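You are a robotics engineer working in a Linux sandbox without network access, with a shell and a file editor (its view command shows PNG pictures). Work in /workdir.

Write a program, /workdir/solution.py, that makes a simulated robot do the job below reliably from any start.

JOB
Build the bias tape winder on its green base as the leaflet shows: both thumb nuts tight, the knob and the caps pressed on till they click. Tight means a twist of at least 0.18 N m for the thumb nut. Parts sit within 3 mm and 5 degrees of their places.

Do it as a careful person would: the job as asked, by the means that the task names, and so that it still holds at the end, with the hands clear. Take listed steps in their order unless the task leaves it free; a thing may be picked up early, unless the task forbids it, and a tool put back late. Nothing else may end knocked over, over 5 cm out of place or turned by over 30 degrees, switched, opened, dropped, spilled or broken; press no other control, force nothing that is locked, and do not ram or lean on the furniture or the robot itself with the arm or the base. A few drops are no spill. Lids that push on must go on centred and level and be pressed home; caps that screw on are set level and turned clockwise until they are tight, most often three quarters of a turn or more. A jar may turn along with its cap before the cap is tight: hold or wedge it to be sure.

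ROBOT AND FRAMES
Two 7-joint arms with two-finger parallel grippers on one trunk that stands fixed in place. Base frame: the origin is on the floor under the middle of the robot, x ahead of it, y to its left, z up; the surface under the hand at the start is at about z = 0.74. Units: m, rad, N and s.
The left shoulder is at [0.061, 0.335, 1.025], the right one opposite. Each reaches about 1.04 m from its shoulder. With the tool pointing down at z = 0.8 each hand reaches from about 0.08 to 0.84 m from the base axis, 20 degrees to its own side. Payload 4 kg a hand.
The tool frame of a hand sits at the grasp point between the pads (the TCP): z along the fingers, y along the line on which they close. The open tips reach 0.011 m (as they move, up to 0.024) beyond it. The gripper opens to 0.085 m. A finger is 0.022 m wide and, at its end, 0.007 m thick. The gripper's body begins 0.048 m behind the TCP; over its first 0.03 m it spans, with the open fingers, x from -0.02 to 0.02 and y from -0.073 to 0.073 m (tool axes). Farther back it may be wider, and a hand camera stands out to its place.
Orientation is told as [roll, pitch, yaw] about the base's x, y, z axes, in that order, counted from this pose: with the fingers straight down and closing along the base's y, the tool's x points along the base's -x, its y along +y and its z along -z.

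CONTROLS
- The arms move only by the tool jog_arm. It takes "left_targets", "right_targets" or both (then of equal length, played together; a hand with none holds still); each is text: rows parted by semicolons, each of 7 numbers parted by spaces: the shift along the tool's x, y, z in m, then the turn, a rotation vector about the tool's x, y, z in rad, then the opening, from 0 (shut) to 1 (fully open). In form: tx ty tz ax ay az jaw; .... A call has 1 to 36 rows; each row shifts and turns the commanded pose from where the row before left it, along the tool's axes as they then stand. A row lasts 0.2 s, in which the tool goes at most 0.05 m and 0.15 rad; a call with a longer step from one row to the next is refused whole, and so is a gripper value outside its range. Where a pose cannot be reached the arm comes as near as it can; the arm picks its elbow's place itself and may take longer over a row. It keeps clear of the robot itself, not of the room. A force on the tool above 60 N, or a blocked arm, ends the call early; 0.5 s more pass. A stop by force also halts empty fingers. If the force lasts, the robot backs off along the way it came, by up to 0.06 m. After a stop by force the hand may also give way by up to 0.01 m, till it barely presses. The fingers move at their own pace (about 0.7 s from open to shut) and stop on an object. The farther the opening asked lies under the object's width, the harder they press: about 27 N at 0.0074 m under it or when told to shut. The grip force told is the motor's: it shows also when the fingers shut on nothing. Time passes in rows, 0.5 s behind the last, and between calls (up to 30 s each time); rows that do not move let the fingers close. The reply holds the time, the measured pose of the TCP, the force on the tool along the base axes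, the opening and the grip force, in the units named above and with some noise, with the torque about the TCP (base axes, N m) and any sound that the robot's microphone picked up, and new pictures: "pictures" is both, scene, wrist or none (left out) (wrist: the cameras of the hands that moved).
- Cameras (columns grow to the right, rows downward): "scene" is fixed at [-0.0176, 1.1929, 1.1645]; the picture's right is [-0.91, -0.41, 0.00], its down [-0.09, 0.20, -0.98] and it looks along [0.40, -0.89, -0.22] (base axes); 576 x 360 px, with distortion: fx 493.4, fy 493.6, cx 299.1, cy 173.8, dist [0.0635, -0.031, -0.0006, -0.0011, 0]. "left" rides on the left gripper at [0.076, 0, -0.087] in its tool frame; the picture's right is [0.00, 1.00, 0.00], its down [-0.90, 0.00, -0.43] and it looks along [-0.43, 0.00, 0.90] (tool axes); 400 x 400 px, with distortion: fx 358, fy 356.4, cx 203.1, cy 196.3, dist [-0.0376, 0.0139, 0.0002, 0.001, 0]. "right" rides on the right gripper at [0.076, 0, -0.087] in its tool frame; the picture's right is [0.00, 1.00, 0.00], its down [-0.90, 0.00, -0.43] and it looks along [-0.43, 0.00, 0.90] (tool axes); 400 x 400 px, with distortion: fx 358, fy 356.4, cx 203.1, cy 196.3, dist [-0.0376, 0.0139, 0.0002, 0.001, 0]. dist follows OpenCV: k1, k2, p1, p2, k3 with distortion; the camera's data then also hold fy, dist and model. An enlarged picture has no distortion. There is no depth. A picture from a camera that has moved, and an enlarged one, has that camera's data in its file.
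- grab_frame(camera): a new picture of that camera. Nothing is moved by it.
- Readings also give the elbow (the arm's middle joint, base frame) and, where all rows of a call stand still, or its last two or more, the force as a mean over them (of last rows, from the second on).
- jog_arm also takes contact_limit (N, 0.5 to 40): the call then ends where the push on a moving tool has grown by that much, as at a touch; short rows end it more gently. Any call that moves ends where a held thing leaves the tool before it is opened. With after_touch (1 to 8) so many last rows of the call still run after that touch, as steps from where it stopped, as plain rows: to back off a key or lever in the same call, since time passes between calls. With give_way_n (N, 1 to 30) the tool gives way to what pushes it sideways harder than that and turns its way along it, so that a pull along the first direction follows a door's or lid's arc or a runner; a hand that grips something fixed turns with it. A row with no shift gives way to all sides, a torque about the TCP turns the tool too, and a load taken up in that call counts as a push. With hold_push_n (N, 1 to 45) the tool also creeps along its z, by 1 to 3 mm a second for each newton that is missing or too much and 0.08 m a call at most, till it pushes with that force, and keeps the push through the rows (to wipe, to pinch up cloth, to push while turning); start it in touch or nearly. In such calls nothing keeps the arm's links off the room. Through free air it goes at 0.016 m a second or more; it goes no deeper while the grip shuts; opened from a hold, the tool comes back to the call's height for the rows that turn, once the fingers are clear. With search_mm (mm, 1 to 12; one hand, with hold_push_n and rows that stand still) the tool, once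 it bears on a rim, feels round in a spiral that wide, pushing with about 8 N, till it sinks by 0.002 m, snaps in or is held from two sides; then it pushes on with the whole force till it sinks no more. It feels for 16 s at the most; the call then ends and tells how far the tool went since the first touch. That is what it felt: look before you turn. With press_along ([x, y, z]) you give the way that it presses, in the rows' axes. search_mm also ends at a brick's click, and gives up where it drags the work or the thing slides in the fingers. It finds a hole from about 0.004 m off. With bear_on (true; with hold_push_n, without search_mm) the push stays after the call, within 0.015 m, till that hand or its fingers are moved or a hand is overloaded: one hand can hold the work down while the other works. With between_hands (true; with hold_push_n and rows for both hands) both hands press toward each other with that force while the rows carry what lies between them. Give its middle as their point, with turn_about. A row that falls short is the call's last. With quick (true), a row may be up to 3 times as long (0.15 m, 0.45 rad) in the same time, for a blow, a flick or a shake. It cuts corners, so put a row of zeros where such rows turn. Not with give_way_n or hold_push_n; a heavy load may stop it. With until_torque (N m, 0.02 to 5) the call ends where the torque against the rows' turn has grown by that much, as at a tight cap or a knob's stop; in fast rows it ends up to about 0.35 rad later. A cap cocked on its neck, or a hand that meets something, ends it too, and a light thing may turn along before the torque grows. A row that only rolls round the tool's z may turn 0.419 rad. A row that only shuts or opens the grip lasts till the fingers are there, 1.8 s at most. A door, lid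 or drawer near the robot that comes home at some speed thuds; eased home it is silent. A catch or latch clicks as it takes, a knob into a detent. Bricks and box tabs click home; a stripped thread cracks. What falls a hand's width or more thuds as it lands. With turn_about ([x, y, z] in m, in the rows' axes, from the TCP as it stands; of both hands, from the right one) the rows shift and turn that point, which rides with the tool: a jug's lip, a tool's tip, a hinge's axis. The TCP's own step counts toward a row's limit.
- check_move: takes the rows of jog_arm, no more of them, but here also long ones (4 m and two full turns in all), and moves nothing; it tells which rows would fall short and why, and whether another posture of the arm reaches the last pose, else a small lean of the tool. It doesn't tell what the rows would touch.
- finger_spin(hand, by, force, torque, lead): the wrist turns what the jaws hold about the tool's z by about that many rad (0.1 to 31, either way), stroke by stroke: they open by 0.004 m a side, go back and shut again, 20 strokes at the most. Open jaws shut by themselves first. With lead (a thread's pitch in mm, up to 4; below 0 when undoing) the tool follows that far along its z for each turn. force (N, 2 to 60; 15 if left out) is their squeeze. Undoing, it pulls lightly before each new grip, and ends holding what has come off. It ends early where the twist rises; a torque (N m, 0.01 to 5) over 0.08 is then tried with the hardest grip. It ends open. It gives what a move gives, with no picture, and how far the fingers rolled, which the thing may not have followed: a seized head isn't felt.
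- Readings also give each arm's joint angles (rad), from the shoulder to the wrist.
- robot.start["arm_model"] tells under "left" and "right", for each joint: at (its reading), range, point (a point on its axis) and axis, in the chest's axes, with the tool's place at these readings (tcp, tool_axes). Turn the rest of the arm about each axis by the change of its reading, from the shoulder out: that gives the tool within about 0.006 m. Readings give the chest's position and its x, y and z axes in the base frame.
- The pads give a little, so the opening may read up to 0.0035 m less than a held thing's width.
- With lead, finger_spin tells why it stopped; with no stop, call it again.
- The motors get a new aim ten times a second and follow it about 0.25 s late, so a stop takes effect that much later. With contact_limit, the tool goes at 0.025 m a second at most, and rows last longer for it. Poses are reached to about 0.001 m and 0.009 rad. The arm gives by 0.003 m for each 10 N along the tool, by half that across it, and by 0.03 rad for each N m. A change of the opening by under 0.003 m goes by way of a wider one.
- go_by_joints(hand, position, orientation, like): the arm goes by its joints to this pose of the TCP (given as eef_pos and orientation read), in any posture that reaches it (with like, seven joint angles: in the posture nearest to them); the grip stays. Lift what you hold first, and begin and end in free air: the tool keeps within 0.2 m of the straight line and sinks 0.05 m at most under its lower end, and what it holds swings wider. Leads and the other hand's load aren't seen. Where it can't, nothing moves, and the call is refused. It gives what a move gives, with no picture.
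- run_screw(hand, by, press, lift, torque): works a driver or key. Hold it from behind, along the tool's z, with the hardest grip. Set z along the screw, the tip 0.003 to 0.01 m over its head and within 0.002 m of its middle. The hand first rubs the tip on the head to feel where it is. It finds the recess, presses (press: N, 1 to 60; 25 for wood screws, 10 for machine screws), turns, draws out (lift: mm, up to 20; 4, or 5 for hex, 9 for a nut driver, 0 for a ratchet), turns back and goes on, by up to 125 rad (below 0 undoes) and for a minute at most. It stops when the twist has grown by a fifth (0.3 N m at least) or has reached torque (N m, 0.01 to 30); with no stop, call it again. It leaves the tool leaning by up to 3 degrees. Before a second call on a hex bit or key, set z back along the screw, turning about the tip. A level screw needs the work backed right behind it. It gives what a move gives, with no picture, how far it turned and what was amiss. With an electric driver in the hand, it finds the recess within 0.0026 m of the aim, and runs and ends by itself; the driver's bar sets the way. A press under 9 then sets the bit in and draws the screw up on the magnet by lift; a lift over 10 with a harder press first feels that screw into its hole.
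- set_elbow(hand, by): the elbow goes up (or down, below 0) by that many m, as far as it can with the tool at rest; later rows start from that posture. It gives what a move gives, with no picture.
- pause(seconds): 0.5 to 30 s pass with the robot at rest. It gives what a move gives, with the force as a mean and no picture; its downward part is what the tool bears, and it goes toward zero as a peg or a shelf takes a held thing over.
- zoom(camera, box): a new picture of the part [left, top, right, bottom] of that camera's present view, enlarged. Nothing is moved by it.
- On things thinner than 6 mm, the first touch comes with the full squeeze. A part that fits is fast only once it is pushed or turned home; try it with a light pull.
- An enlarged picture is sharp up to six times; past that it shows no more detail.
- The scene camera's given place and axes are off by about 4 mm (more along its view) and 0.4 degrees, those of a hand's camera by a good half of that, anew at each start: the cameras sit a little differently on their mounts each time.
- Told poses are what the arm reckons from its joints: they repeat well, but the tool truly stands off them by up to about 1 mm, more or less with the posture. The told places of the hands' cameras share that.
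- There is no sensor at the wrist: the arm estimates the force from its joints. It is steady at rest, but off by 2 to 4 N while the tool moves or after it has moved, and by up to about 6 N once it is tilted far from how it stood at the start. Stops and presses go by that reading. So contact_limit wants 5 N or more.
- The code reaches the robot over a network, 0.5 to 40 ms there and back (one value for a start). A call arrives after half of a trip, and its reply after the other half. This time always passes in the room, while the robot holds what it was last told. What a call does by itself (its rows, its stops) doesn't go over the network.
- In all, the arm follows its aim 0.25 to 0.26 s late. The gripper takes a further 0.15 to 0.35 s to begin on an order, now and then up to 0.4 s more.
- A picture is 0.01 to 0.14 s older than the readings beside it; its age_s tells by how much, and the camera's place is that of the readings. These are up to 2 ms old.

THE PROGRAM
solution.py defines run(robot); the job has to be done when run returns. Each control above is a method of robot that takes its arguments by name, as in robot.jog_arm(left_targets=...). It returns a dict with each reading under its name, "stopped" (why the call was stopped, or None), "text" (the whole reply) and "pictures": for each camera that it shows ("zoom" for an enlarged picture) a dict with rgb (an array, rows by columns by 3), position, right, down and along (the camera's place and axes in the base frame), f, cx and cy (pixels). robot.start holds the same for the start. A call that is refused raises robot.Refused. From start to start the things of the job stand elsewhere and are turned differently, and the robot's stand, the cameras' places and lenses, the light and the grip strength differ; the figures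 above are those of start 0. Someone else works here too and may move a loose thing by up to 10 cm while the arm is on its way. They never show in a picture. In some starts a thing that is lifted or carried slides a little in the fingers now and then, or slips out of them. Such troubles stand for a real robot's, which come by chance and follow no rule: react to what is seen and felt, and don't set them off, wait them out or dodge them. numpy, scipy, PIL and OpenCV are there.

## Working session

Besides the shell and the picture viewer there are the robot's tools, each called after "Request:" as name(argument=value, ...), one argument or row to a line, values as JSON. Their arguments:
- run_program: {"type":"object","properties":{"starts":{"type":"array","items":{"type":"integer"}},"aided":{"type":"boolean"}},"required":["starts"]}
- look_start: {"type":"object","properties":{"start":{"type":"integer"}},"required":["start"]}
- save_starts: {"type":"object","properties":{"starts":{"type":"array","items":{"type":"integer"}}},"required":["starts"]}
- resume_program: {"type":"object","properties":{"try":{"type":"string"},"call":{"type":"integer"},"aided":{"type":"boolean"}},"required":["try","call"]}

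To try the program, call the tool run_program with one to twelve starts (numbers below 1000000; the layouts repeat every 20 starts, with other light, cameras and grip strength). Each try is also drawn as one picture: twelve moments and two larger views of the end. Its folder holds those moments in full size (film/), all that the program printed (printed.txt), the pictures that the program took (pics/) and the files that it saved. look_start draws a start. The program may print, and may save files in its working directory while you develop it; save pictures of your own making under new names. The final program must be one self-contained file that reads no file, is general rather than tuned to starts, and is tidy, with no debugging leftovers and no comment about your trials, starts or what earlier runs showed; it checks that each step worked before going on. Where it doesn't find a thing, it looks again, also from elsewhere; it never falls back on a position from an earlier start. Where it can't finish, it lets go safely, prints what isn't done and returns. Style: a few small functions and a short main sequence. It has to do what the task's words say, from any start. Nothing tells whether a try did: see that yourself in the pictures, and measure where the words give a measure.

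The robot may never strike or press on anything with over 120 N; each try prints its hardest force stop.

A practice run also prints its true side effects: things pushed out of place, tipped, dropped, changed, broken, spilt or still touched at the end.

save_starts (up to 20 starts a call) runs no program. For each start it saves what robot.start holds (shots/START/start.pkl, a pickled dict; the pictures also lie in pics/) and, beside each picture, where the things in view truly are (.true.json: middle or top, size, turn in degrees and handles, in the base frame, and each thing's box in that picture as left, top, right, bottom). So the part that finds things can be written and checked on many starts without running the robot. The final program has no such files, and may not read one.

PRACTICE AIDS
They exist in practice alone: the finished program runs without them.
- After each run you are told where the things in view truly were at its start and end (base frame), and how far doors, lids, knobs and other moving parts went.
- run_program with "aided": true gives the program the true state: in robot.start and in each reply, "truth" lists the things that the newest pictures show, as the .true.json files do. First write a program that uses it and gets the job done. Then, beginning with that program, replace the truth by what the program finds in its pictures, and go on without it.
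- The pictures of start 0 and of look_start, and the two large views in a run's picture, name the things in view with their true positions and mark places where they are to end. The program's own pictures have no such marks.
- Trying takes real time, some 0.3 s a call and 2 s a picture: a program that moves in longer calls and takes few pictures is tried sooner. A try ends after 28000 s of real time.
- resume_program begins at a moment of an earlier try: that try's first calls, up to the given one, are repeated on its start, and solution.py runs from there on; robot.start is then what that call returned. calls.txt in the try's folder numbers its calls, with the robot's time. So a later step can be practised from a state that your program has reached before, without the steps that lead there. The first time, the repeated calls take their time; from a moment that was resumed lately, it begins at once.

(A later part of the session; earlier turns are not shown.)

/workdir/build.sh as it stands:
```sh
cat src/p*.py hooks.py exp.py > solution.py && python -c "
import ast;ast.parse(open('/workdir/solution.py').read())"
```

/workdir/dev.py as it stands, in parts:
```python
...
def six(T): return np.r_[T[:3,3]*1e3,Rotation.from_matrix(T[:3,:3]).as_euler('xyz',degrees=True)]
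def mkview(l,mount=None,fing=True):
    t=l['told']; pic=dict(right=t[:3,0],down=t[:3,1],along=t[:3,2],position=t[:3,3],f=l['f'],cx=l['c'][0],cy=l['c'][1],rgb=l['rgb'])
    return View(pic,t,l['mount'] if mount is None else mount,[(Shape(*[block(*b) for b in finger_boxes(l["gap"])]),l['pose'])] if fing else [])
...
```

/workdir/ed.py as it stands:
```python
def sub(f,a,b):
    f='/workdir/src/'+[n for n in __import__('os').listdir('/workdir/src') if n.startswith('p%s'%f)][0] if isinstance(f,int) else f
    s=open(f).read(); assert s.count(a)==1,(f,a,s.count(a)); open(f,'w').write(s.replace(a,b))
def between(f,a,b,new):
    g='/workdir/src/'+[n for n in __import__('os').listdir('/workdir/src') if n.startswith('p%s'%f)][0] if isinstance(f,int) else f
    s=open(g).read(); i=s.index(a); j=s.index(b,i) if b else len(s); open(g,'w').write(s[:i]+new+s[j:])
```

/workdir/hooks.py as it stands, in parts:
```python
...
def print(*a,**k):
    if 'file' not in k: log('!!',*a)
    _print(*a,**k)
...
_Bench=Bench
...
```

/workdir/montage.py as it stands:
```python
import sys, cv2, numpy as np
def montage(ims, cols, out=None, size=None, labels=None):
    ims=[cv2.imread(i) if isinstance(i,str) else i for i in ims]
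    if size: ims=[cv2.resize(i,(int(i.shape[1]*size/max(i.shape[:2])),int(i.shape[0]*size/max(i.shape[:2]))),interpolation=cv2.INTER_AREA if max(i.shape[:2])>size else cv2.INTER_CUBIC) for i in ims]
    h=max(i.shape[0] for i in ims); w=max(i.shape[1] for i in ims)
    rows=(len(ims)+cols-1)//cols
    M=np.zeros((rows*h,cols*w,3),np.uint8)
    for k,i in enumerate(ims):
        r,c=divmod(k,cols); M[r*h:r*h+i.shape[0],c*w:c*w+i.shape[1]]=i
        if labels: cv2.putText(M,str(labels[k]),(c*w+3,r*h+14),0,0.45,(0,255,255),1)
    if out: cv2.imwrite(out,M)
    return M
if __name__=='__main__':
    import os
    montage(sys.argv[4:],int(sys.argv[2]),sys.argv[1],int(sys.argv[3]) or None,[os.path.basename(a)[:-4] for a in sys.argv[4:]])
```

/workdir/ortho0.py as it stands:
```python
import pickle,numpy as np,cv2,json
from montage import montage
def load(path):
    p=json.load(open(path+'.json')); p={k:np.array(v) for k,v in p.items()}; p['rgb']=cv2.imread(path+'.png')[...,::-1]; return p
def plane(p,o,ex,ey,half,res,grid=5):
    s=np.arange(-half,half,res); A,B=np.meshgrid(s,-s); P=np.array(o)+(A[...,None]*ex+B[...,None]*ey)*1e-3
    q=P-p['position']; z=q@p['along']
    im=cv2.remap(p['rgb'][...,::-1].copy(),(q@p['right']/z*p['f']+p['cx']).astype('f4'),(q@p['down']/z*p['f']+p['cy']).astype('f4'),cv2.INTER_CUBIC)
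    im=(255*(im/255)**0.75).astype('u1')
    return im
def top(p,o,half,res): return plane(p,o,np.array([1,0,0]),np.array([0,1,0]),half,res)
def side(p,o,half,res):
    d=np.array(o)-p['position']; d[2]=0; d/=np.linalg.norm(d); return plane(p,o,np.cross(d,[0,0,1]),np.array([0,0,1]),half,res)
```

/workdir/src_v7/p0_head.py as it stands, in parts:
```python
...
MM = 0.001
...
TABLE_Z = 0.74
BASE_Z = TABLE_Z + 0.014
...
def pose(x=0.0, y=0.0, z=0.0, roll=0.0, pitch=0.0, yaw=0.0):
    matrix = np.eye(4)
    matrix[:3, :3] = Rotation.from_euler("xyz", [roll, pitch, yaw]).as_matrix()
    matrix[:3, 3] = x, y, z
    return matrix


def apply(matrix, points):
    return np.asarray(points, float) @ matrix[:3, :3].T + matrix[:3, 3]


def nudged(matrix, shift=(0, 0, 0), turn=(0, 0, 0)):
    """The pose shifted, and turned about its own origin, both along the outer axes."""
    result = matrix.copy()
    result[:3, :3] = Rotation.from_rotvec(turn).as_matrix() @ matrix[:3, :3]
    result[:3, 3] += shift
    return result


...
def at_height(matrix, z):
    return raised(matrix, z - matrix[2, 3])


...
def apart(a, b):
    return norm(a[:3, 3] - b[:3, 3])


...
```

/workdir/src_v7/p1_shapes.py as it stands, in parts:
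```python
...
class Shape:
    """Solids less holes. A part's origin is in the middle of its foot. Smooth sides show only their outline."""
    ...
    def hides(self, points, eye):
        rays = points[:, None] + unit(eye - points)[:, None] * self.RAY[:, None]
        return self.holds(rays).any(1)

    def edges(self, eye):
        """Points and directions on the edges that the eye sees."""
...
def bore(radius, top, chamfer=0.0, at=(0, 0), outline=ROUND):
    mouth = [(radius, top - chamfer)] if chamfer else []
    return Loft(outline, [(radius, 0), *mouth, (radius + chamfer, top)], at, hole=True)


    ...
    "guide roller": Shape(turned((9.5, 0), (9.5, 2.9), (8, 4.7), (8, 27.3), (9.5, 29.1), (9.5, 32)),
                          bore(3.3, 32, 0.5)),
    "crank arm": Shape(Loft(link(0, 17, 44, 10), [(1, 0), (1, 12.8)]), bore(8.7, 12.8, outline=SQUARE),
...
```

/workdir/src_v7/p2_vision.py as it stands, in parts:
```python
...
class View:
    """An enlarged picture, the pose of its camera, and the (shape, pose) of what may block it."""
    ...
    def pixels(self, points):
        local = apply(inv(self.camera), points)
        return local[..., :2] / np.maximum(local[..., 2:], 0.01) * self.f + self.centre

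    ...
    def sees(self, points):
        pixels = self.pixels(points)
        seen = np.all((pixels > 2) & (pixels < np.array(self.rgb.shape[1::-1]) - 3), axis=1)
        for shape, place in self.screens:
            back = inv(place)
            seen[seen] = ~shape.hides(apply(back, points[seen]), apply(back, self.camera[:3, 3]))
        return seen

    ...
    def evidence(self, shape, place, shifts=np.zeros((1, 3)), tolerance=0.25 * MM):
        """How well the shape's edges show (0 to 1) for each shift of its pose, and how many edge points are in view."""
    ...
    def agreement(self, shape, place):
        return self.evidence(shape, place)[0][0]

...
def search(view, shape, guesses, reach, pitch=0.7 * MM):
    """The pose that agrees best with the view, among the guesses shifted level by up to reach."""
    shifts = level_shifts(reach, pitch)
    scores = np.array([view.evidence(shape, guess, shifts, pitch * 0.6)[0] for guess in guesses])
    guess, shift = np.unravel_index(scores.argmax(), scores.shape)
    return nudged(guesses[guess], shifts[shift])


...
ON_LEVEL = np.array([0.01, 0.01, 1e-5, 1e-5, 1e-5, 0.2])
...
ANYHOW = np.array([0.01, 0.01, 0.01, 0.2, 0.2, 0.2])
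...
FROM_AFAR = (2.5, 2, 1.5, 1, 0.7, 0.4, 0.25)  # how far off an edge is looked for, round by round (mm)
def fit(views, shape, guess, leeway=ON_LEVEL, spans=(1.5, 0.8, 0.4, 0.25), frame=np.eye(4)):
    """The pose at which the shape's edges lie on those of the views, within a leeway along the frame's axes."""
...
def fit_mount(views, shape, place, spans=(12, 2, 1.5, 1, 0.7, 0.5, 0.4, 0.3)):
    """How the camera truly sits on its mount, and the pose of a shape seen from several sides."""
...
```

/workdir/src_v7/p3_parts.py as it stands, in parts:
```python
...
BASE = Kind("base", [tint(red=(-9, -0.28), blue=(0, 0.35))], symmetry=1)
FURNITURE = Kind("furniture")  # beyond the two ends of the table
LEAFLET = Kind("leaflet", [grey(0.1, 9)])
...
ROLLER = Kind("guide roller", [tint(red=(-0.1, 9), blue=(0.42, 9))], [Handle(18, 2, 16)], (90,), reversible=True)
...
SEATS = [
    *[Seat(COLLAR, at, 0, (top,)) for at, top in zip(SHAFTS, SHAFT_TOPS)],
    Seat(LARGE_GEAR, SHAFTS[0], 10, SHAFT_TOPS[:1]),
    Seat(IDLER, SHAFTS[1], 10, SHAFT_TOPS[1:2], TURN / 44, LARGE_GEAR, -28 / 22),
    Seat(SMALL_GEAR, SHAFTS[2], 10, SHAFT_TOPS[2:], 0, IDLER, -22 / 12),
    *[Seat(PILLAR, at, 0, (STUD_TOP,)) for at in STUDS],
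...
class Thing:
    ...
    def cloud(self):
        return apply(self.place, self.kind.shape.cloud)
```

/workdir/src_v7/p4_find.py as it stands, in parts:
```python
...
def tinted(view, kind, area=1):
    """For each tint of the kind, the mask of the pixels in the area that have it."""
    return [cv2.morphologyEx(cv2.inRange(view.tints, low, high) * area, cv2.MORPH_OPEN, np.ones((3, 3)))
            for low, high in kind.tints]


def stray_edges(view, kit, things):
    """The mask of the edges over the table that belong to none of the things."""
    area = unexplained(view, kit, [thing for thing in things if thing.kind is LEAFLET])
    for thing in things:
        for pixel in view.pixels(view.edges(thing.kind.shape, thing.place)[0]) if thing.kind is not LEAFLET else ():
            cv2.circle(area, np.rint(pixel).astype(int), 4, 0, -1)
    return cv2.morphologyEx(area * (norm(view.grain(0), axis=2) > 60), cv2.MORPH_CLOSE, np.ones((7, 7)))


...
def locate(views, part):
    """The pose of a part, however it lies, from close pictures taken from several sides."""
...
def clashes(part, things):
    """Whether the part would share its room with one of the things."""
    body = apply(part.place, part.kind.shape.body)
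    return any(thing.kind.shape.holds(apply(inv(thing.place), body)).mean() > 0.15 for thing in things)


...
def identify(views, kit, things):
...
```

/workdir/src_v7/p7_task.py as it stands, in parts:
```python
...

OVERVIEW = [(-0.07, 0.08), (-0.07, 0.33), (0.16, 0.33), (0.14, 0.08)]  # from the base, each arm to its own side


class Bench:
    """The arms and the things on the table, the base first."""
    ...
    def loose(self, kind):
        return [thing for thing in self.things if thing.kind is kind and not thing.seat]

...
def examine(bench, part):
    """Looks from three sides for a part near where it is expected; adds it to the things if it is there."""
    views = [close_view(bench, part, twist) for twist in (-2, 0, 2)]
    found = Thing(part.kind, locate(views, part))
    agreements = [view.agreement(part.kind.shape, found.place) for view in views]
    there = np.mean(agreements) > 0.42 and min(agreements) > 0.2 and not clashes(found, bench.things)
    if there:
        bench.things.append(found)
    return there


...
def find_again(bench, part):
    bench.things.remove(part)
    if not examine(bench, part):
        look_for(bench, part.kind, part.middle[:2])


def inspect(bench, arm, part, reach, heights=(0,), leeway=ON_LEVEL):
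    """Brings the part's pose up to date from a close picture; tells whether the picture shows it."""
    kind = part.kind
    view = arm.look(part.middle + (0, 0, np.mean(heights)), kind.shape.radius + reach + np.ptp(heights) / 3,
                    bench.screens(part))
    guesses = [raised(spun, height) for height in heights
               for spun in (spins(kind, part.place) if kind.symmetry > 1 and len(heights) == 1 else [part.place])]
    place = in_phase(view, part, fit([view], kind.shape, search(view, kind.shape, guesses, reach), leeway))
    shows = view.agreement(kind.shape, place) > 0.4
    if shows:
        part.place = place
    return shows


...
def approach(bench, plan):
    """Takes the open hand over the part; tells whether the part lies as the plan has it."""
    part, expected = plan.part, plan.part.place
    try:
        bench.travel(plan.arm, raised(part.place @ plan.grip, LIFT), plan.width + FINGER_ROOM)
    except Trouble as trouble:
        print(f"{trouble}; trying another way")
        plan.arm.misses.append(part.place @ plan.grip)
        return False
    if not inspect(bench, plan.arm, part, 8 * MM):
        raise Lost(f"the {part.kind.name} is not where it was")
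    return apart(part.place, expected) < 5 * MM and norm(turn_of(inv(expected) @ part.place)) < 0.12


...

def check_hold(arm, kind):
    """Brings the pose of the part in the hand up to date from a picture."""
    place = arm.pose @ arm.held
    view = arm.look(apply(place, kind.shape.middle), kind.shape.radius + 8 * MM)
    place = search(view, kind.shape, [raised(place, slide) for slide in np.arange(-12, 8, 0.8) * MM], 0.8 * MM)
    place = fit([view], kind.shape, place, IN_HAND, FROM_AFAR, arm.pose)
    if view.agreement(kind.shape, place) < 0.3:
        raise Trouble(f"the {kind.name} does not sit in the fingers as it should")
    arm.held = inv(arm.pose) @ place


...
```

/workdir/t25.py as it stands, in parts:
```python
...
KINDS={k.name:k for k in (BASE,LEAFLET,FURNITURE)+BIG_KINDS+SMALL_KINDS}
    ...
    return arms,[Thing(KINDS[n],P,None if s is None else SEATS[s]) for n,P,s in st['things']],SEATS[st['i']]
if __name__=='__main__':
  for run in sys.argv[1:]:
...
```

View /workdir/v/b.png

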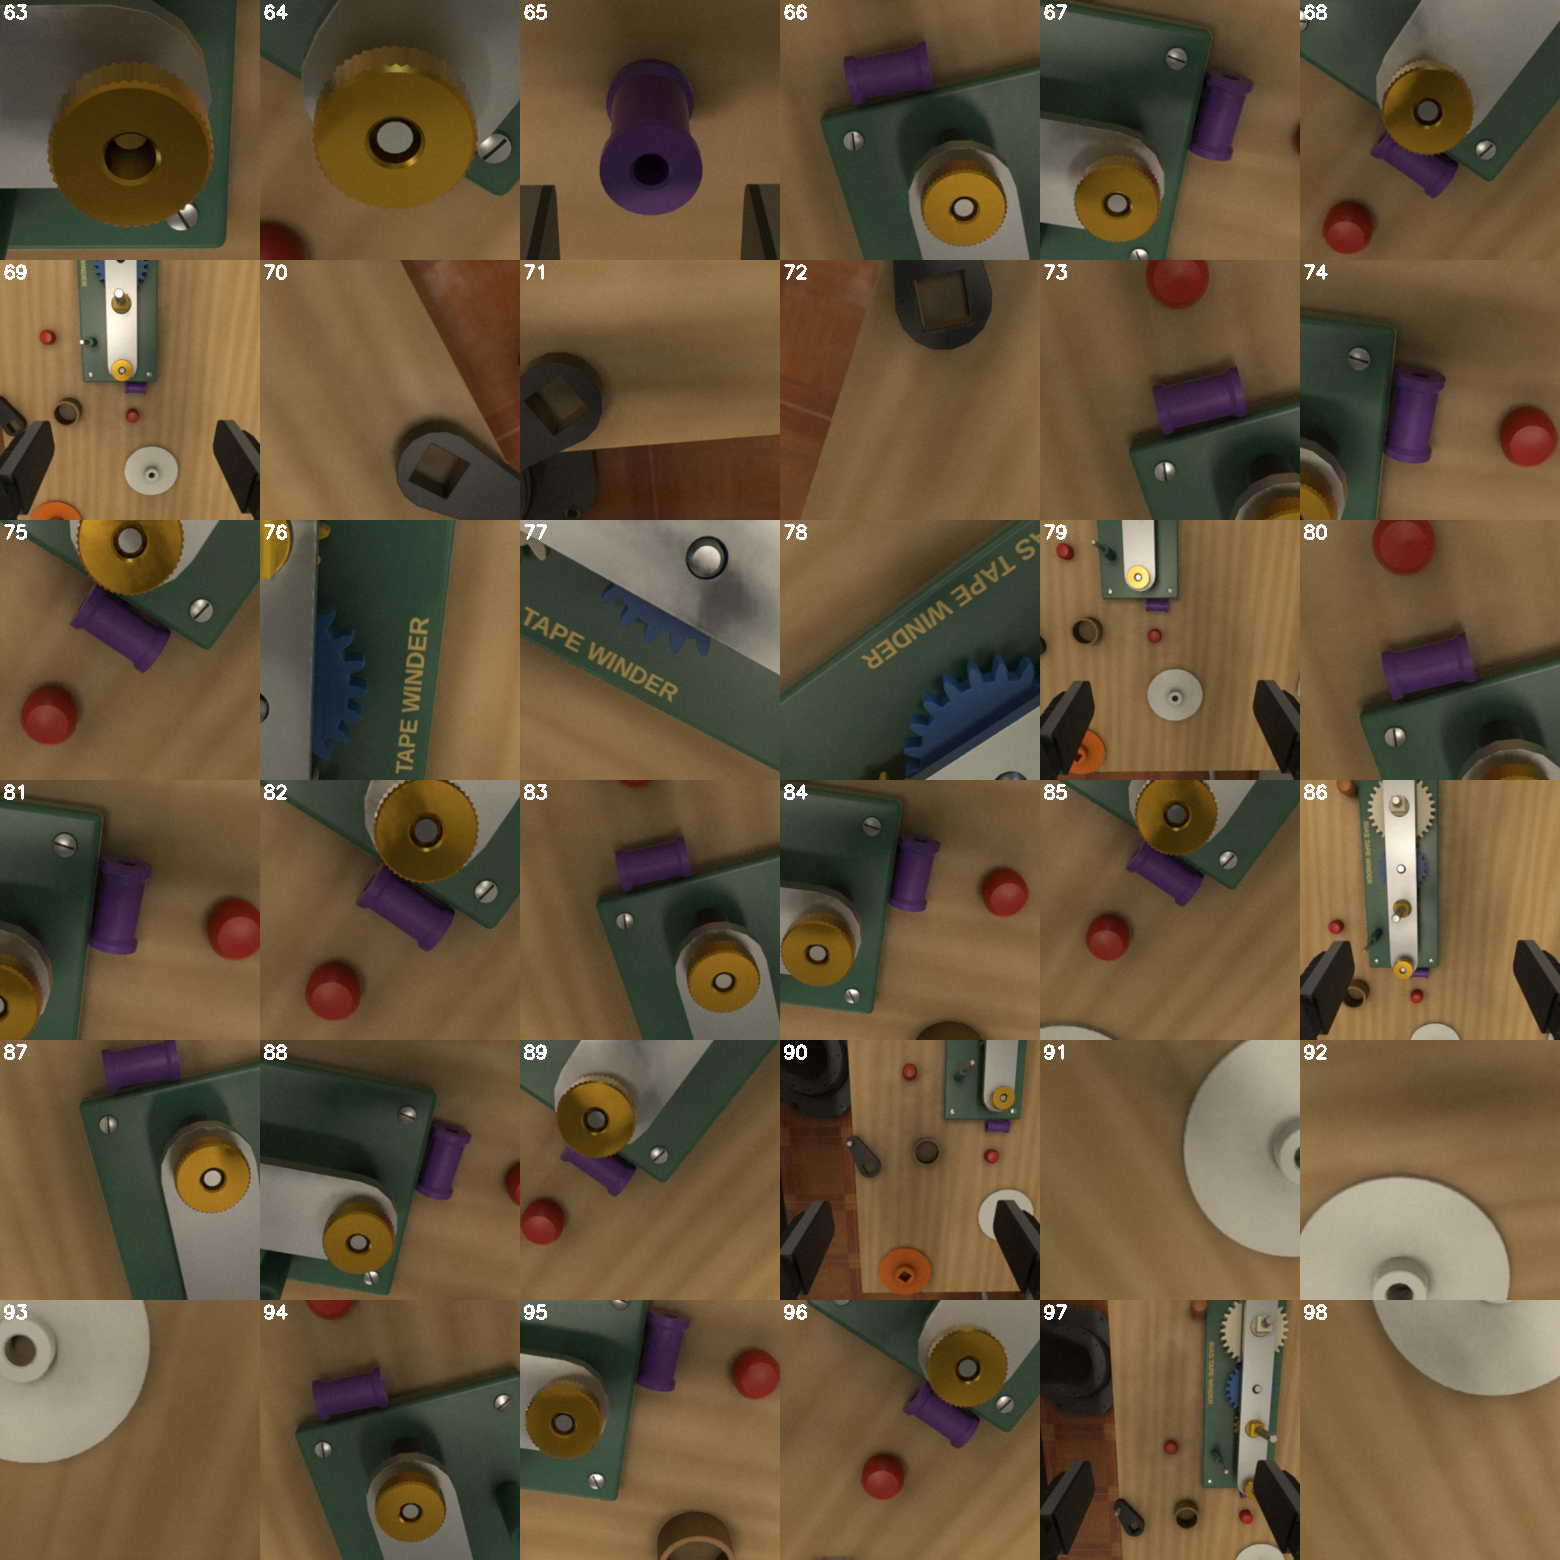

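```bash
cd /workdir && cat dev.py | head -40; cat > t51.py <<'E'
from t25 import *
import json,glob
R='runs/039_start178'
F=sorted(glob.glob(R+'/pics/*zoom.png'),key=lambda f:int(f.split('/')[-1].split('_')[0]))
def V(n,mount=np.eye(4),scr=()):
    j=json.load(open(F[n-1][:-3]+'json')); T=np.eye(4); T[:3,:3]=Rotation.from_matrix(np.c_[j['right'],j['down'],j['along']]).as_matrix(); T[:3,3]=j['position']
    return View(dict(j,rgb=cv2.imread(F[n-1])[...,::-1].copy()),T,mount,scr)
kit=pose(0.517,-0.0848,BASE_Z,yaw=-np.pi/2)
mount,kit=fit_mount([V(n) for n in (8,11,12,13)],BASE.shape,kit)
things=[Thing(BASE,kit)]+[Thing(s.kind,kit@pose(*np.r_[s.at,s.foot]*MM)) for s in SEATS[:11]]
scr=[(t.kind.shape,t.place) for t in things]
true=pose(0.535,-0.262,0.7495,pitch=np.pi/2)@pose(*-ROLLER.shape.middle)
if __name__=='__main__':
  print(six(mount),six(kit)); ims=[]
  for n in (73,80):
    vs=[V(n+k,mount,scr) for k in range(3)]
    P=locate(vs,Thing(ROLLER,true)); Q=fit(vs,ROLLER.shape,true,ANYHOW,FROM_AFAR)
    for X in (P,Q):
        print(n,six(X),apply(X,ROLLER.shape.middle)*1e3,[round(float(v.agreement(ROLLER.shape,X)),2) for v in vs],clashes(Thing(ROLLER,X),things))
    row=[]
    for v in vs:
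        im=v.rgb[...,::-1].copy()
        for X,c in ((P,(0,255,255)),(Q,(0,255,0))):
            for p in v.pixels(v.edges(ROLLER.shape,X)[0]): cv2.circle(im,np.rint(p).astype(int),1,c,-1)
        row.append(im)
    ims.append(np.hstack(row))
  cv2.imwrite('v/b.png',np.vstack(ims))
E
python t51.py
```

```text
import glob,pickle,json,time,sys
for _f in sorted(glob.glob('/workdir/src/p*.py')): exec(compile(open(_f).read(),_f,'exec'))
from montage import montage
from ortho0 import load
np.set_printoptions(precision=2,suppress=True,linewidth=170)
def overlay(v,items,k=2,col=(0,255,0),gamma=0.8,flip=True):
    im=cv2.resize((255*(v.rgb[...,::-1]/255)**gamma).astype('u1'),None,fx=k,fy=k,interpolation=cv2.INTER_CUBIC)
    for sh,T in items:
        for u in (v.pixels(v.edges(sh,T)[0])+0.5)*k-0.5:
            if k>=2: cv2.circle(im,tuple(int(round(a*8)) for a in u),7,col,-1,cv2.LINE_AA,3)
            else: im[int(round(u[1])),int(round(u[0]))]=col
    return im[::-1,::-1].copy() if flip else im
def six(T): return np.r_[T[:3,3]*1e3,Rotation.from_matrix(T[:3,:3]).as_euler('xyz',degrees=True)]
def mkview(l,mount=None,fing=True):
    t=l['told']; pic=dict(right=t[:3,0],down=t[:3,1],along=t[:3,2],position=t[:3,3],f=l['f'],cx=l['c'][0],cy=l['c'][1],rgb=l['rgb'])
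    return View(pic,t,l['mount'] if mount is None else mount,[(Shape(*[block(*b) for b in finger_boxes(l["gap"])]),l['pose'])] if fing else [])
def getlog(n): return pickle.load(open(glob.glob('/workdir/runs/%03d_*/log.pkl'%n)[0],'rb'))
def alllines(sh,eye):
    lines = sh.rims + [line for loft in sh.lofts for line in loft.flanks(eye)]
    return list(map(np.concatenate, zip(*lines)))
def shapefit(build,par,groups,spans=(1,0.7,0.5,0.4,0.3,0.25,0.2,0.2),sig=0.7):
    """groups: [views, guess, leeway]"""
    names=list(par); x0=np.array([par[k] for k in names],float)+0.0013; x=x0.copy(); T=[g[1] for g in groups]; n=len(x); G=len(groups)
    for span in np.array(spans)*MM:
        sh=build(**dict(zip(names,x))); shs=[build(**dict(zip(names,x+1e-4*e))) for e in np.eye(n)]; F=[]
        for gi,(views,_,_) in enumerate(groups):
            for v in views:
                eye=apply(inv(T[gi]),v.camera[:3,3]); p,a=alllines(sh,eye); P=apply(T[gi],p); A=a@T[gi][:3,:3].T
                m=~sh.hides(p,eye)&~sh.holds(p)&v.sees(P)
                if not m.any(): continue
                ac=unit(np.cross(A,P-v.camera[:3,3]))[m]; rows=np.zeros((m.sum(),n+6*G))
                for k,s2 in enumerate(shs):
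                    p2=alllines(s2,eye)[0]
                    if len(p2)==len(p): rows[:,k]=np.clip((((p2-p)@T[gi][:3,:3].T)[m]*ac).sum(1)/1e-7,-3,3)
                rows[:,n+6*gi:n+6*gi+6]=np.c_[ac,np.cross(P[m]-T[gi][:3,3],ac)]
                F.append((rows,*v.edge_offsets(P[m],A[m],ac,span)))
        drift=np.concatenate([(x-x0)*MM]+[np.r_[t[:3,3]-g[1][:3,3],turn_of(t@inv(g[1]))] for t,g in zip(T,groups)])
        st=robust_step(*map(np.concatenate,zip(*F)),span,drift,np.concatenate([np.full(n,sig*MM)]+[g[2] for g in groups]))
        x=x+st[:n]/MM; T=[nudged(t,st[n+6*i:n+6*i+3],st[n+6*i+3:n+6*i+6]) for i,t in enumerate(T)]
    print({k:round(float(v),2) for k,v in zip(names,x)})
[-0.77  1.44  0.71 -0.32  0.14  0.36] [516.22 -84.24 754.     0.     0.   -89.91]
73 [ 518.15 -260.05  750.31   90.      0.     87.09] [ 534.12 -260.88  750.31] [0.19, 0.44, 0.41] False
73 [ 518.18 -260.03  750.26   52.35   89.65   49.38] [ 534.16 -260.86  750.35] [0.2, 0.45, 0.39] False
80 [ 517.68 -260.01  749.26   90.     -0.     87.2 ] [ 533.66 -260.82  749.26] [0.45, 0.41, 0.24] False
80 [ 517.66 -260.04  749.34 -131.58   89.66 -134.28] [ 533.64 -260.8   749.3 ] [0.46, 0.41, 0.24] False
```

View /workdir/v/b.png

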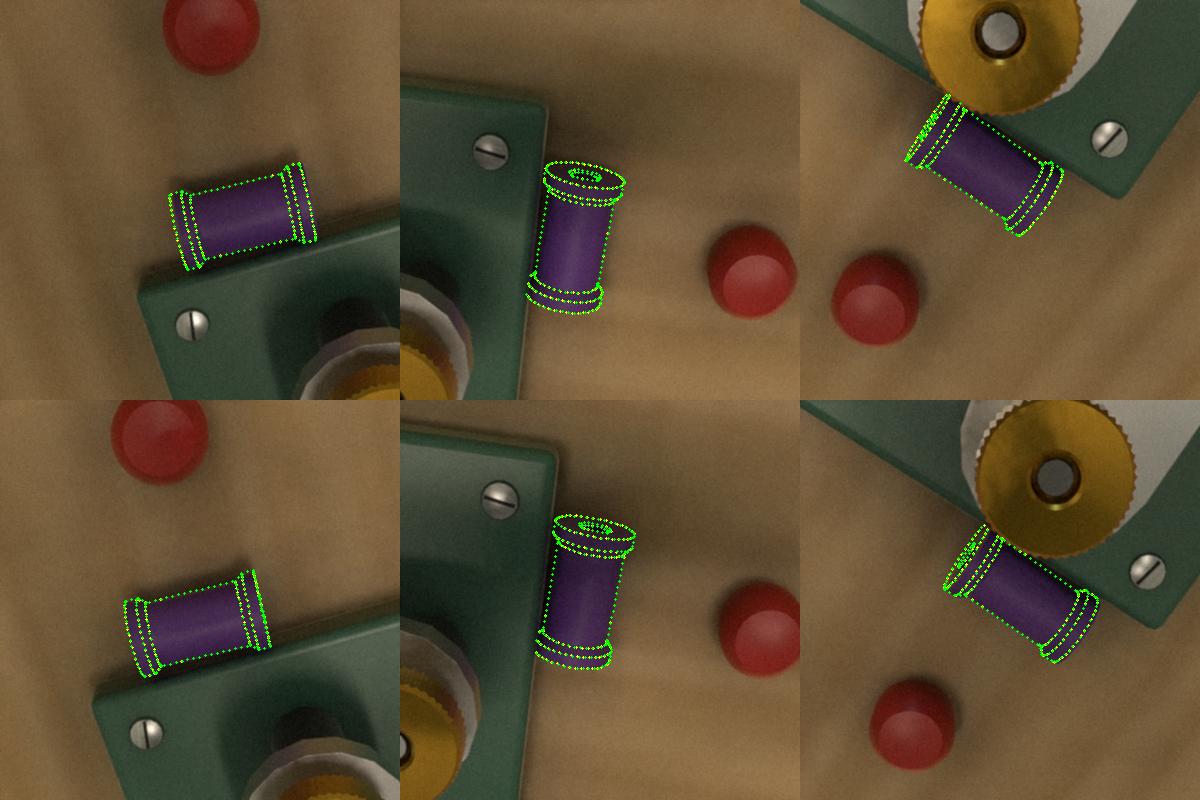

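```bash
cd /workdir && python - <<'E'
import glob,re,collections,numpy as np
D=collections.defaultdict(list); rej=collections.defaultdict(list)
for f in sorted(glob.glob('runs/0[23]*/trace.txt')):
    for l in open(f):
        m=re.search(r'locate (\d+) (.*?) from.*tilt (\d+) agr \[(.*?)\]',l)
        if m:
            a=np.array(m[4].split(),float); t=int(m[3])
            if a.mean()>0.42 and a.min()>0.2: D[m[2]].append('%d%s'%(a.mean()*100,'' if t<45 else 'L' if t<135 else 'U'))
            else: rej[m[2]].append((int(a.mean()*100),f[5:8]+'_'+f.split('start')[1].split('/')[0]+':'+m[1]))
for k in set(D)|set(rej):
    print(k,'OK',' '.join(sorted(D[k]))); print('    rej',len(rej[k]),sorted(rej[k])[::-1][:4])
I=collections.defaultdict(list)
for f in sorted(glob.glob('runs/03*/trace.txt')):
    prev=''
    for l in open(f):
        m=re.search(r'===== \d+ (.*) real',l)
        if m: k=m[1]
        m=re.search(r'inspect . agr ([\d.]+)',l)
        if m and ('plan' in prev or 'DETOUR' in prev): I[k].append('%02d%s'%(float(m[1])*100,'D' if 'DETOUR' in prev else ''))
        prev=l
for k in I: print(k,' '.join(sorted(I[k])[:16]))
E
```

```text
bridge plate OK 42 43 54 66 70 73 73 74 74 75 76 76 76 77 78 78 79 79 79 79 80 80 80 80 81 81 81 81 81 81 81 82 82 82 82 83 83 83 83 83 84 84 84 84 86
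    rej 27 [(36, '038_166:50'), (30, '021_25:79'), (28, '028_120:40'), (25, '027_105:52')]
thrust collar OK 44 45L 46 47L 48L 48L 48L 48L 50L 50L 52L 52L 54L 55L 57L 59L 62 64 66 66 70 70 72 72 73 73 73 73 73 74 74 75 75 75 76 76 76 76 76 76 76 76 77 77 78 79 79 79 80 81 81 81
    rej 109 [(47, '033_137:115'), (47, '021_17:31'), (40, '021_18:69'), (38, '033_137:108')]
reel core OK 42 44 52L 53 53 54 54 54 55 61 62 62L 65 66 67 69 73 73 76
    rej 22 [(40, '020_11:111'), (38, '020_7:129'), (37, '020_5:145'), (33, '020_5:133')]
lower reel flange OK 65 70 71 73 75 80 80 81 83 84 85 85
    rej 7 [(28, '020_11:72'), (21, '020_5:70'), (16, '021_19:88'), (13, '021_3:70')]
cap OK 44L 45L 46L 46L 47L 48L 48L 48L 48L 49L 49L 50L 50L 51L 51L 52L 52L 55L 57L 68 70 70 73 73U 74 75 77 80 80 81 81U 82 82 82 82U 83 84 84U 86 86 86 86U 88 89 90
    rej 32 [(38, '033_140:77'), (33, '020_11:139'), (31, '020_10:145'), (31, '020_10:126')]
idler gear OK 61 62 63 63 63 63 64 64 64 65 67 68 70 70 70 71 71 72
    rej 7 [(14, '020_12:63'), (7, '020_8:28'), (6, '033_136:27'), (5, '034_130:28')]
bridge pillar OK 48L 50L 63 66 67L 68 70L 71 71L 72 72L 74L 76L 77 77L 77L 78 78 78L 79 80 80L 83 84 85 85 85 86 88 89 89 90 90
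    rej 12 [(28, '021_22:45'), (25, '021_17:103'), (23, '027_100:48'), (22, '020_6:57')]
upper reel flange OK 52 75 79 82 83 83 85 85 85
    rej 4 [(22, '021_19:121'), (17, '021_3:99'), (10, '020_12:155'), (3, '021_11:108')]
crank arm OK 56L 57 60 60 62 64 68 68 68 70 73 73 74 75 75 78 79
    rej 6 [(37, '020_5:57'), (29, '027_105:91'), (28, '021_11:58'), (27, '020_12:109')]
thumb nut OK 49 51 56L 59L 59L 60L 61L 62L 62L 63 63L 63L 64L 64L 64L 64L 64L 65L 65U 65U 66 67 67 67 68 68U 69 69 69U 69U 69U 70L 71L 71U 72 72 72 72U 73 73 73U 74 75 76 78
    rej 25 [(40, '020_4:60'), (37, '020_4:79'), (36, '034_130:75'), (33, '033_123:48')]
knob OK 42L 43L 43L 44L 45L 46L 47L 48L 48L 49L 50 51 51L 52 52L 54L 56L 56L 62 62L 62L 63 63 63L 64 64 66 66 69 70 72
    rej 17 [(41, '020_5:87'), (41, '020_2:128'), (39, '020_2:132'), (36, '021_22:96')]
small gear OK 57L 57L 59L 61 61L 62L 63 64 65 65 65 67L 67L 67L 68 68L 69 69 69L 70 70L 70L 71L 73 73L
    rej 11 [(23, '027_105:32'), (23, '021_13:32'), (18, '035_151:32'), (18, '020_8:41')]
large gear OK 48 49 51 52 53 53 54 56 57 63
    rej 8 [(7, '034_132:23'), (7, '020_9:31'), (7, '020_12:50'), (6, '021_16:24')]
guide roller OK 51L 51L 56L 56L 56L 57L 61L 63L 64 64 64L 70 75 75 75 78 79 80 84 85 87
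    rej 16 [(41, '021_25:135'), (39, '020_2:74'), (35, '021_14:74'), (28, '021_25:130')]
bridge plate 70 76 77 77 78 79 79 79 79 80 80 80 80 80 80 81
thrust collar 02 02 02 04 62 67 69 69 70 71 71 71 71 71 71 71
large gear 02 06 38 42 43 47 48 49 51 51 51 51 52 52 52 52
idler gear 03 57 60 62 62 64 65 65 65 67 67 67 68 68 69 69
small gear 05 61 62 62 63 63 64 66 66 67 68 68 68 68 69 69
bridge pillar 66 68 71 71 71 71 71 72 73 73 73 73 74 75 76 76
thumb nut 56 56 57 57 57D 59 59 59 60 60 60 61 61 61 62 62
guide roller 67 72 72 73 73 73 74 75 75 75 75 76 76 76 76 76
crank arm 57 61 66 68 69 70 71 71 71 72 72 72 73 73 73 73
lower reel flange 42 50 51 52 52 54 56 56 56 56 59 60 63 63 64 64
knob 48 50 52 53 54 55 55 56 56 56 57 57 59 59 60 60
reel core 42 45 45 47 50 51 52 52 53 53 54 54 55 55 55 56
upper reel flange 66 67 68 68 69 70 70 71 71 71 71 71 71 72 72 72
cap 04 50D 65 66 66 66 67 68 69 69 70 70 71 71 71 71
```

```bash
cd /workdir && nproc && cat > t52.py <<'E'
from t25 import *
from multiprocessing import Pool
cv2.setNumThreads(1)
class Outl:
    def __init__(s,shape): s.shape=shape
    def edges(s,eye):
        p,a=s.shape.edges(eye); o=~s.shape.hides(p,2*p-eye); return p[o],a[o]
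def one(f):
    out=[]
    try: L=pickle.load(open(f,'rb'))
    except Exception: return out
    for i,l in enumerate(L):
        if 'things' not in l: return out
        for n,g,P in l['fits']:
            if n not in KINDS: continue
            k=KINDS[n]; me=Thing(k,P); th=[Thing(KINDS[a],b) for a,b in l['things'] if a in KINDS]
            what=l['tag'].split('/')[1]
            if what=='inspect': th.remove(min([t for t in th if t.kind is k],key=lambda t:apart(t.place,P)))
            if what=='check_hold': th=[]
            v=mkview(l); v.screens+=[(t.kind.shape,t.place) for t in th if t.kind not in(LEAFLET,FURNITURE) and norm(t.middle-me.middle)<t.kind.shape.radius+k.shape.radius+0.03]
            body=apply(P,k.shape.body); body=body[v.sees(body)]; px=np.rint(v.pixels(body)).astype(int)
            fill=np.max([m[px[:,1],px[:,0]]>0 for m in tinted(v,k)],axis=0).mean() if len(px)>10 else 0
            T=[norm(me.middle-t['centre']) for t in (l['truth'] or []) if n in t['name']]
            out.append(dict(run=f.split('/')[1],i=i,n=n,what=what,P=P,all=v.evidence(k.shape,P)[0][0],out=v.evidence(Outl(k.shape),P)[0][0],out2=v.evidence(Outl(k.shape),P,tolerance=0.45*MM)[0][0],all2=v.evidence(k.shape,P,tolerance=0.45*MM)[0][0],fill=fill,err=min(T) if T else None,clash=clashes(me,th)))
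    return out
if __name__=='__main__':
    with Pool(6) as p: R=sum(p.map(one,sorted(glob.glob('runs/0[23]*/log.pkl')),1),[])
    pickle.dump(R,open('feat.pkl','wb')); print(len(R))
E
time OMP_NUM_THREADS=1 OPENBLAS_NUM_THREADS=1 python t52.py
```

```text
2
Still running in the background as job /tmp/bash_jobs.1000/3a31562cc81e (pid 13358).
```

```bash
cd /workdir && cat /tmp/bash_jobs.1000/3a31562cc81e/stdout | tail -2; cat > t53.py <<'E'
from t25 import *
import collections
R=pickle.load(open('feat.pkl','rb'))
C=[r for r in R if r['what']=='close_view']; G=[]
for k in range(0,len(C),3):
    g=C[k:k+3]; assert g[2]['i']==g[0]['i']+2
    G.append(dict(g[0],**{a:np.array([r[a] for r in g]) for a in('all','out','out2','all2','fill')},err=g[2]['err']))
ok=lambda g:g['all'].mean()>.42 and g['all'].min()>.2
if __name__=='__main__':
    for n in sorted({g['n'] for g in G}):
        A=[g for g in G if g['n']==n and not g['clash']]
        f=lambda g:'%d/%d/%d%s'%(g['all'].mean()*100,g['out'].mean()*100,g['fill'].mean()*100,'' if g['err'] is None else '+' if g['err']<.004 else '!')
        print(n,'OK',*map(f,sorted(filter(ok,A),key=lambda g:g['all'].mean())[:9]))
        print('     lowest outline',*map(f,sorted(filter(ok,A),key=lambda g:g['out'].mean())[:4]))
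        print('     REJ',*map(f,sorted([g for g in A if not ok(g)],key=lambda g:-g['out'].mean())[:8]))
    for w in('inspect','check_hold'):
        print(w)
        for n in sorted({g['n'] for g in G}):
            A=sorted([r for r in R if r['what']==w and r['n']==n and 0.2<r['all']<0.48],key=lambda r:r['all'])
            print('  ',n,*['%d/%d%s'%(r['all']*100,r['out']*100,'' if r['err'] is None else '+' if r['err']<.003 else '!') for r in A[:22]])
E
python t53.py
```

```text
2
8525
bridge pillar OK 63/66/83+ 65/69/94 68/73/97 68/68/96+ 70/77/98+ 71/65/84+ 71/70/77+ 74/76/98+ 75/80/98+
     lowest outline 71/65/84+ 63/66/83+ 68/68/96+ 65/69/94
     REJ 17/30/0! 20/23/0 20/22/0! 21/20/0! 22/20/4! 23/20/1! 21/17/0 9/9/25!
bridge plate OK 42/36/74 43/36/74 55/49/72 65/62/94 69/67/96! 73/72/79+ 73/71/94 74/74/92 74/70/91
     lowest outline 42/36/74 43/36/74 55/49/72 65/62/94
     REJ 36/36/68 28/26/51 17/23/0 25/22/3! 21/19/32 25/18/1 14/18/22! 18/17/80
cap OK 47/50/81 48/49/83 50/51/85 50/53/83 51/51/84 51/55/84 51/54/87 52/50/80 52/54/84
     lowest outline 53/49/86 54/49/86 48/49/83 47/50/81
     REJ 29/29/0 34/28/0 31/28/0 19/27/0 31/26/0 28/25/0 24/24/0 22/23/0
crank arm OK 56/55/85+ 57/56/91+ 59/61/91+ 60/59/91+ 62/61/89+ 64/71/98+ 67/68/89+ 67/65/89+ 68/68/90+
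     lowest outline 56/55/85+ 57/56/91+ 60/59/91+ 59/61/91+
     REJ 37/40/0! 29/28/16 28/28/1! 27/27/17! 26/24/3!
guide roller OK 50/69/99+ 50/66/100+ 55/71/99+ 56/69/99+ 56/72/100+ 57/74/99 61/75/70+ 63/78/98+ 64/80/99+
     lowest outline 50/66/100+ 50/69/99+ 56/69/99+ 55/71/99+
     REJ 27/33/0! 27/32/0! 22/27/0! 15/21/0! 13/17/0! 11/14/0! 11/7/0! 12/6/0!
idler gear OK 61/63/86 62/62/86 62/64/86 62/64/87 63/62/88 63/64/85 64/65/87 64/63/86 64/66/87
     lowest outline 62/62/86 63/62/88 64/63/86 61/63/86
     REJ 6/7/23! 5/4/0 3/3/6! 4/3/0 6/3/17 2/2/4
knob OK 45/45/99 45/46/99 47/47/99 50/52/100 52/55/99 52/54/100 53/54/100 53/54/100 54/57/100
     lowest outline 45/45/99 45/46/99 47/47/99 50/52/100
     REJ 20/20/0 13/15/1 6/6/0
large gear OK 48/50/96+ 49/58/98 51/49/94+ 52/58/94 53/50/94 53/49/94 54/53/94+ 56/58/96 57/51/94
     lowest outline 51/49/94+ 53/49/94 48/50/96+ 53/50/94
     REJ 6/7/18! 7/6/59! 4/5/0! 7/4/40 3/4/1 4/4/3 5/4/44 7/4/40!
lower reel flange OK 65/71/100+ 69/75/100+ 71/75/100+ 73/87/98+ 75/77/100+ 79/83/99+ 80/81/99+ 81/82/99+ 83/88/100+
     lowest outline 65/71/100+ 69/75/100+ 71/75/100+ 75/77/100+
     REJ 28/28/27! 15/10/1! 6/7/34! 21/3/0! 12/2/11!
reel core OK 42/36/82+ 43/37/82+ 53/53/0+ 53/45/89+ 54/54/0+ 54/53/0+ 54/53/0+ 55/46/81+ 61/66/10+
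     lowest outline 42/36/82+ 43/37/82+ 53/45/89+ 55/46/81+
     REJ 37/37/0! 30/30/4! 28/27/3! 33/26/4! 19/23/6! 28/20/22! 28/19/17! 12/13/36!
small gear OK 57/66/100+ 57/62/100+ 58/68/99+ 61/70/100+ 61/59/96+ 62/72/100+ 62/61/99 63/61/95+ 64/64/96+
     lowest outline 61/59/96+ 63/61/95+ 62/61/99 57/62/100+
     REJ 23/29/14 18/24/0! 16/20/73! 18/16/0 15/15/81 12/14/0 11/9/35 9/9/63!
thrust collar OK 48/45/78 48/47/89 62/52/89+ 64/49/0 66/59/88+ 66/63/79 70/61/87+ 70/63/90+ 72/64/90
     lowest outline 48/45/78 48/47/89 64/49/0 62/52/89+
     REJ 38/38/0 28/35/16! 31/34/0 37/33/2! 29/32/0! 29/30/9! 29/28/0 29/28/9
thumb nut OK 57/58/93+ 59/68/94+ 59/70/94+ 60/70/93+ 61/72/94 62/71/95+ 62/72/91+ 62/74/95+ 63/76/93+
     lowest outline 57/58/93+ 65/64/61+ 66/64/99+ 66/65/98+
     REJ 32/25/0! 19/25/0! 20/24/0! 24/23/0! 24/22/0! 19/20/0! 19/20/11! 15/17/0!
upper reel flange OK 75/81/94+ 78/89/96+ 82/88/95+ 83/90/96+ 83/92/96+ 84/93/94+ 85/91/95+ 85/92/96+
     lowest outline 75/81/94+ 82/88/95+ 78/89/96+ 83/90/96+
     REJ 9/7/57! 3/2/23! 22/2/0! 17/1/0!
inspect
   bridge pillar
   bridge plate 34/37 41/44
   cap
   crank arm 20/31 39/42 39/41! 43/53 45/58 45/62 47/53+ 47/65 47/53+ 47/52+
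   guide roller 44/62+
   idler gear 47/50 47/47
   knob 42/47 42/42 43/46 43/46 44/56 47/50 47/51
   large gear 38/34 41/31 42/38 46/47 47/45 47/57 47/57 47/58 47/58 47/57
   lower reel flange 41/49
   reel core 26/23! 28/29! 36/31+ 39/38! 41/28 42/43! 42/40 44/40+ 44/37 44/33 46/42+ 47/43
   small gear
   thrust collar 42/40
   thumb nut
   upper reel flange
check_hold
   bridge pillar
   bridge plate 47/46
   cap
   crank arm
   guide roller 43/54+ 45/54
   idler gear 24/20 26/16 47/50 47/51
   knob
   large gear
   lower reel flange
   reel core 42/52+ 45/55
   small gear 47/67
   thrust collar 46/46+
   thumb nut
   upper reel flange 45/59
```

```bash
cd /workdir && python - <<'E'
from ed import *
sub(4,'''def stray_edges(''','''def tinted_share(view, part):
    """How much of the part has the tint of its kind in the view (0 to 1)."""
    body = apply(part.place, part.kind.shape.body)
    columns, rows = np.rint(view.pixels(body[view.sees(body)])).astype(int).T
    return np.any(tinted(view, part.kind), axis=0)[rows, columns].sum() / max(len(rows), 10)


def stray_edges(''')
sub(7,'''    there = np.mean(agreements) > 0.42 and min(agreements) > 0.2 and not clashes(found, bench.things)
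''','''    enough = FAINT if np.mean([tinted_share(view, found) for view in views]) > 0.75 else CLEAR
    there = np.mean(agreements) > enough and min(agreements) > enough / 2 and not clashes(found, bench.things)
''')
sub(7,'''each arm to its own side
''','''each arm to its own side
CLEAR = 0.41  # the agreement from which edges alone tell a part
FAINT = 0.28  # and from which they do where something else speaks for it
''')
sub(7,'heights=(0,), leeway=ON_LEVEL):','heights=(0,), leeway=ON_LEVEL, enough=CLEAR):')
sub(7,'shows = view.agreement(kind.shape, place) > 0.4','shows = view.agreement(kind.shape, place) > enough')
sub(7,'inspect(bench, plan.arm, part, 8 * MM):','inspect(bench, plan.arm, part, 8 * MM, enough=FAINT):')
E
cat > t54.py <<'E'
from t51 import *
sm=Shape(*ROLLER.shape.lofts,smooth=True)
for n in (66,73,80,83):
    vs=[V(n+k,mount,scr) for k in range(3)]
    for sh in (ROLLER.shape,sm):
        Q=fit(vs,sh,true,ANYHOW,FROM_AFAR); print(n,[round(float(v.agreement(sh,Q)),2) for v in vs],[round(float(tinted_share(v,Thing(ROLLER,Q))),2) for v in vs],apply(Q,sh.middle)*1e3)
k0=pose(0.517,-0.0848,BASE_Z,yaw=-np.pi/2)
ml,kl=fit_mount([V(n) for n in (2,5,6,7)],BASE.shape,k0)
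k=nudged(kl,(kit-kl)[:3,3]/2); th=[Thing(BASE,k),Thing(FURNITURE,k)]
identify([V(n,ml) for n in (2,3,4,5)]+[V(n,mount) for n in (8,9,10,11)],k,th)
print(len(th))
pickle.dump(dict(m=(ml,mount),k=(kl,kit),th=[(t.kind.name,t.place) for t in th]),open('s178.pkl','wb'))
E
python t54.py; sed -n 340,356p runs/039_start178/calls.txt | tr '\n' ';'; python - <<'E'
from t53 import *
for r in R:
    if r['what']=='inspect' and 0.12<r['all']<0.42: print(r['run'],r['i'],r['n'],round(float(r['all']),2),r['err'],(r['P'][:3,3]*1e3).round())
E
```

```text
66 [0.25, 0.37, 0.4] [1.0, 0.97, 0.9] [ 534.14 -260.69  750.45]
66 [0.34, 0.47, 0.57] [1.0, 0.97, 0.89] [ 534.15 -260.68  750.4 ]
73 [0.2, 0.45, 0.39] [1.0, 1.0, 0.99] [ 534.16 -260.86  750.35]
73 [0.32, 0.56, 0.55] [1.0, 1.0, 0.99] [ 534.15 -260.87  750.36]
80 [0.46, 0.41, 0.24] [1.0, 1.0, 0.96] [ 533.64 -260.8   749.3 ]
80 [0.63, 0.49, 0.35] [1.0, 1.0, 0.97] [ 533.65 -260.74  749.53]
83 [0.4, 0.35, 0.25] [1.0, 1.0, 0.93] [ 533.53 -260.68  749.69]
83 [0.56, 0.42, 0.35] [1.0, 1.0, 0.93] [ 533.47 -260.64  749.89]
22
340 873.3 s jog_arm;341 873.3 s zoom;342 876.0 s jog_arm;343 880.7 s jog_arm;344 882.4 s jog_arm;345 882.4 s zoom;346 885.7 s jog_arm;347 887.2 s jog_arm;348 891.1 s jog_arm;349 892.6 s jog_arm;350 894.2 s jog_arm;351 895.3 s jog_arm;352 898.6 s jog_arm;353 899.9 s jog_arm;354 899.9 s zoom;355 900.9 s jog_arm;356 904.6 s jog_arm;021_start1 68 crank arm 0.4 0.005204174054071186 [469.  33. 800.]
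021_start22 124 reel core 0.36 0.0020739940908595343 [ 575. -216.  740.]
021_start22 130 reel core 0.27 0.008462671520348714 [567.   6. 800.]
021_start22 136 reel core 0.29 0.007672849652034778 [568.   6. 801.]
021_start22 140 reel core 0.39 0.003710869535012757 [571.   7. 810.]
027_start105 59 bridge plate 0.34 None [489. -79. 752.]
027_start105 63 bridge plate 0.42 None [489. -79. 751.]
034_start127 24 large gear 0.19 None [468. 183. 769.]
035_start147 22 large gear 0.42 None [440. 330. 740.]
035_start147 23 large gear 0.38 None [440. 330. 740.]
035_start147 64 lower reel flange 0.42 None [ 376. -260.  740.]
035_start147 71 reel core 0.42 None [ 501. -153.  740.]
035_start149 66 crank arm 0.39 None [467.  83. 807.]
036_start149 3 crank arm 0.21 None [467.  85. 805.]
```

```bash
cd /workdir && python - <<'E'
from ed import *
sub(1,'bore(3.3, 32, 0.5)),','bore(3.3, 32, 0.5), smooth=True),')
E
cat > exp.py <<'E'
RESUME=('x',0)
def Bench(robot):
    b=_Bench(robot); BENCH[0]=b; s=pickle.load(open('/workdir/s178.pkl','rb')); CALLS[0]+=350
    b.things=[Thing(KINDS[n],P) for n,P in s['th']]
    for a,m,k in zip(b.arms,s['m'],s['k']): a.mount=m; a.kit=k; a.fence=b.loose(LEAFLET)[0].cloud[:,0].min()-0.015
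    for seat in SEATS[:11]:
        t=b.loose(seat.kind)[0]; t.seat=seat; t.place=b.kit@pose(*np.r_[seat.at,seat.foot]*MM,yaw=seat.yaw)
    r=b.loose(ROLLER)[0]; r.place=at_height(pose(*b.arms[1].pose[:3,3]),TABLE_Z); TAG[0]='11 guide roller'
    find_again(b,r)
    return b
E
sh build.sh
```

```text
(no output)
```

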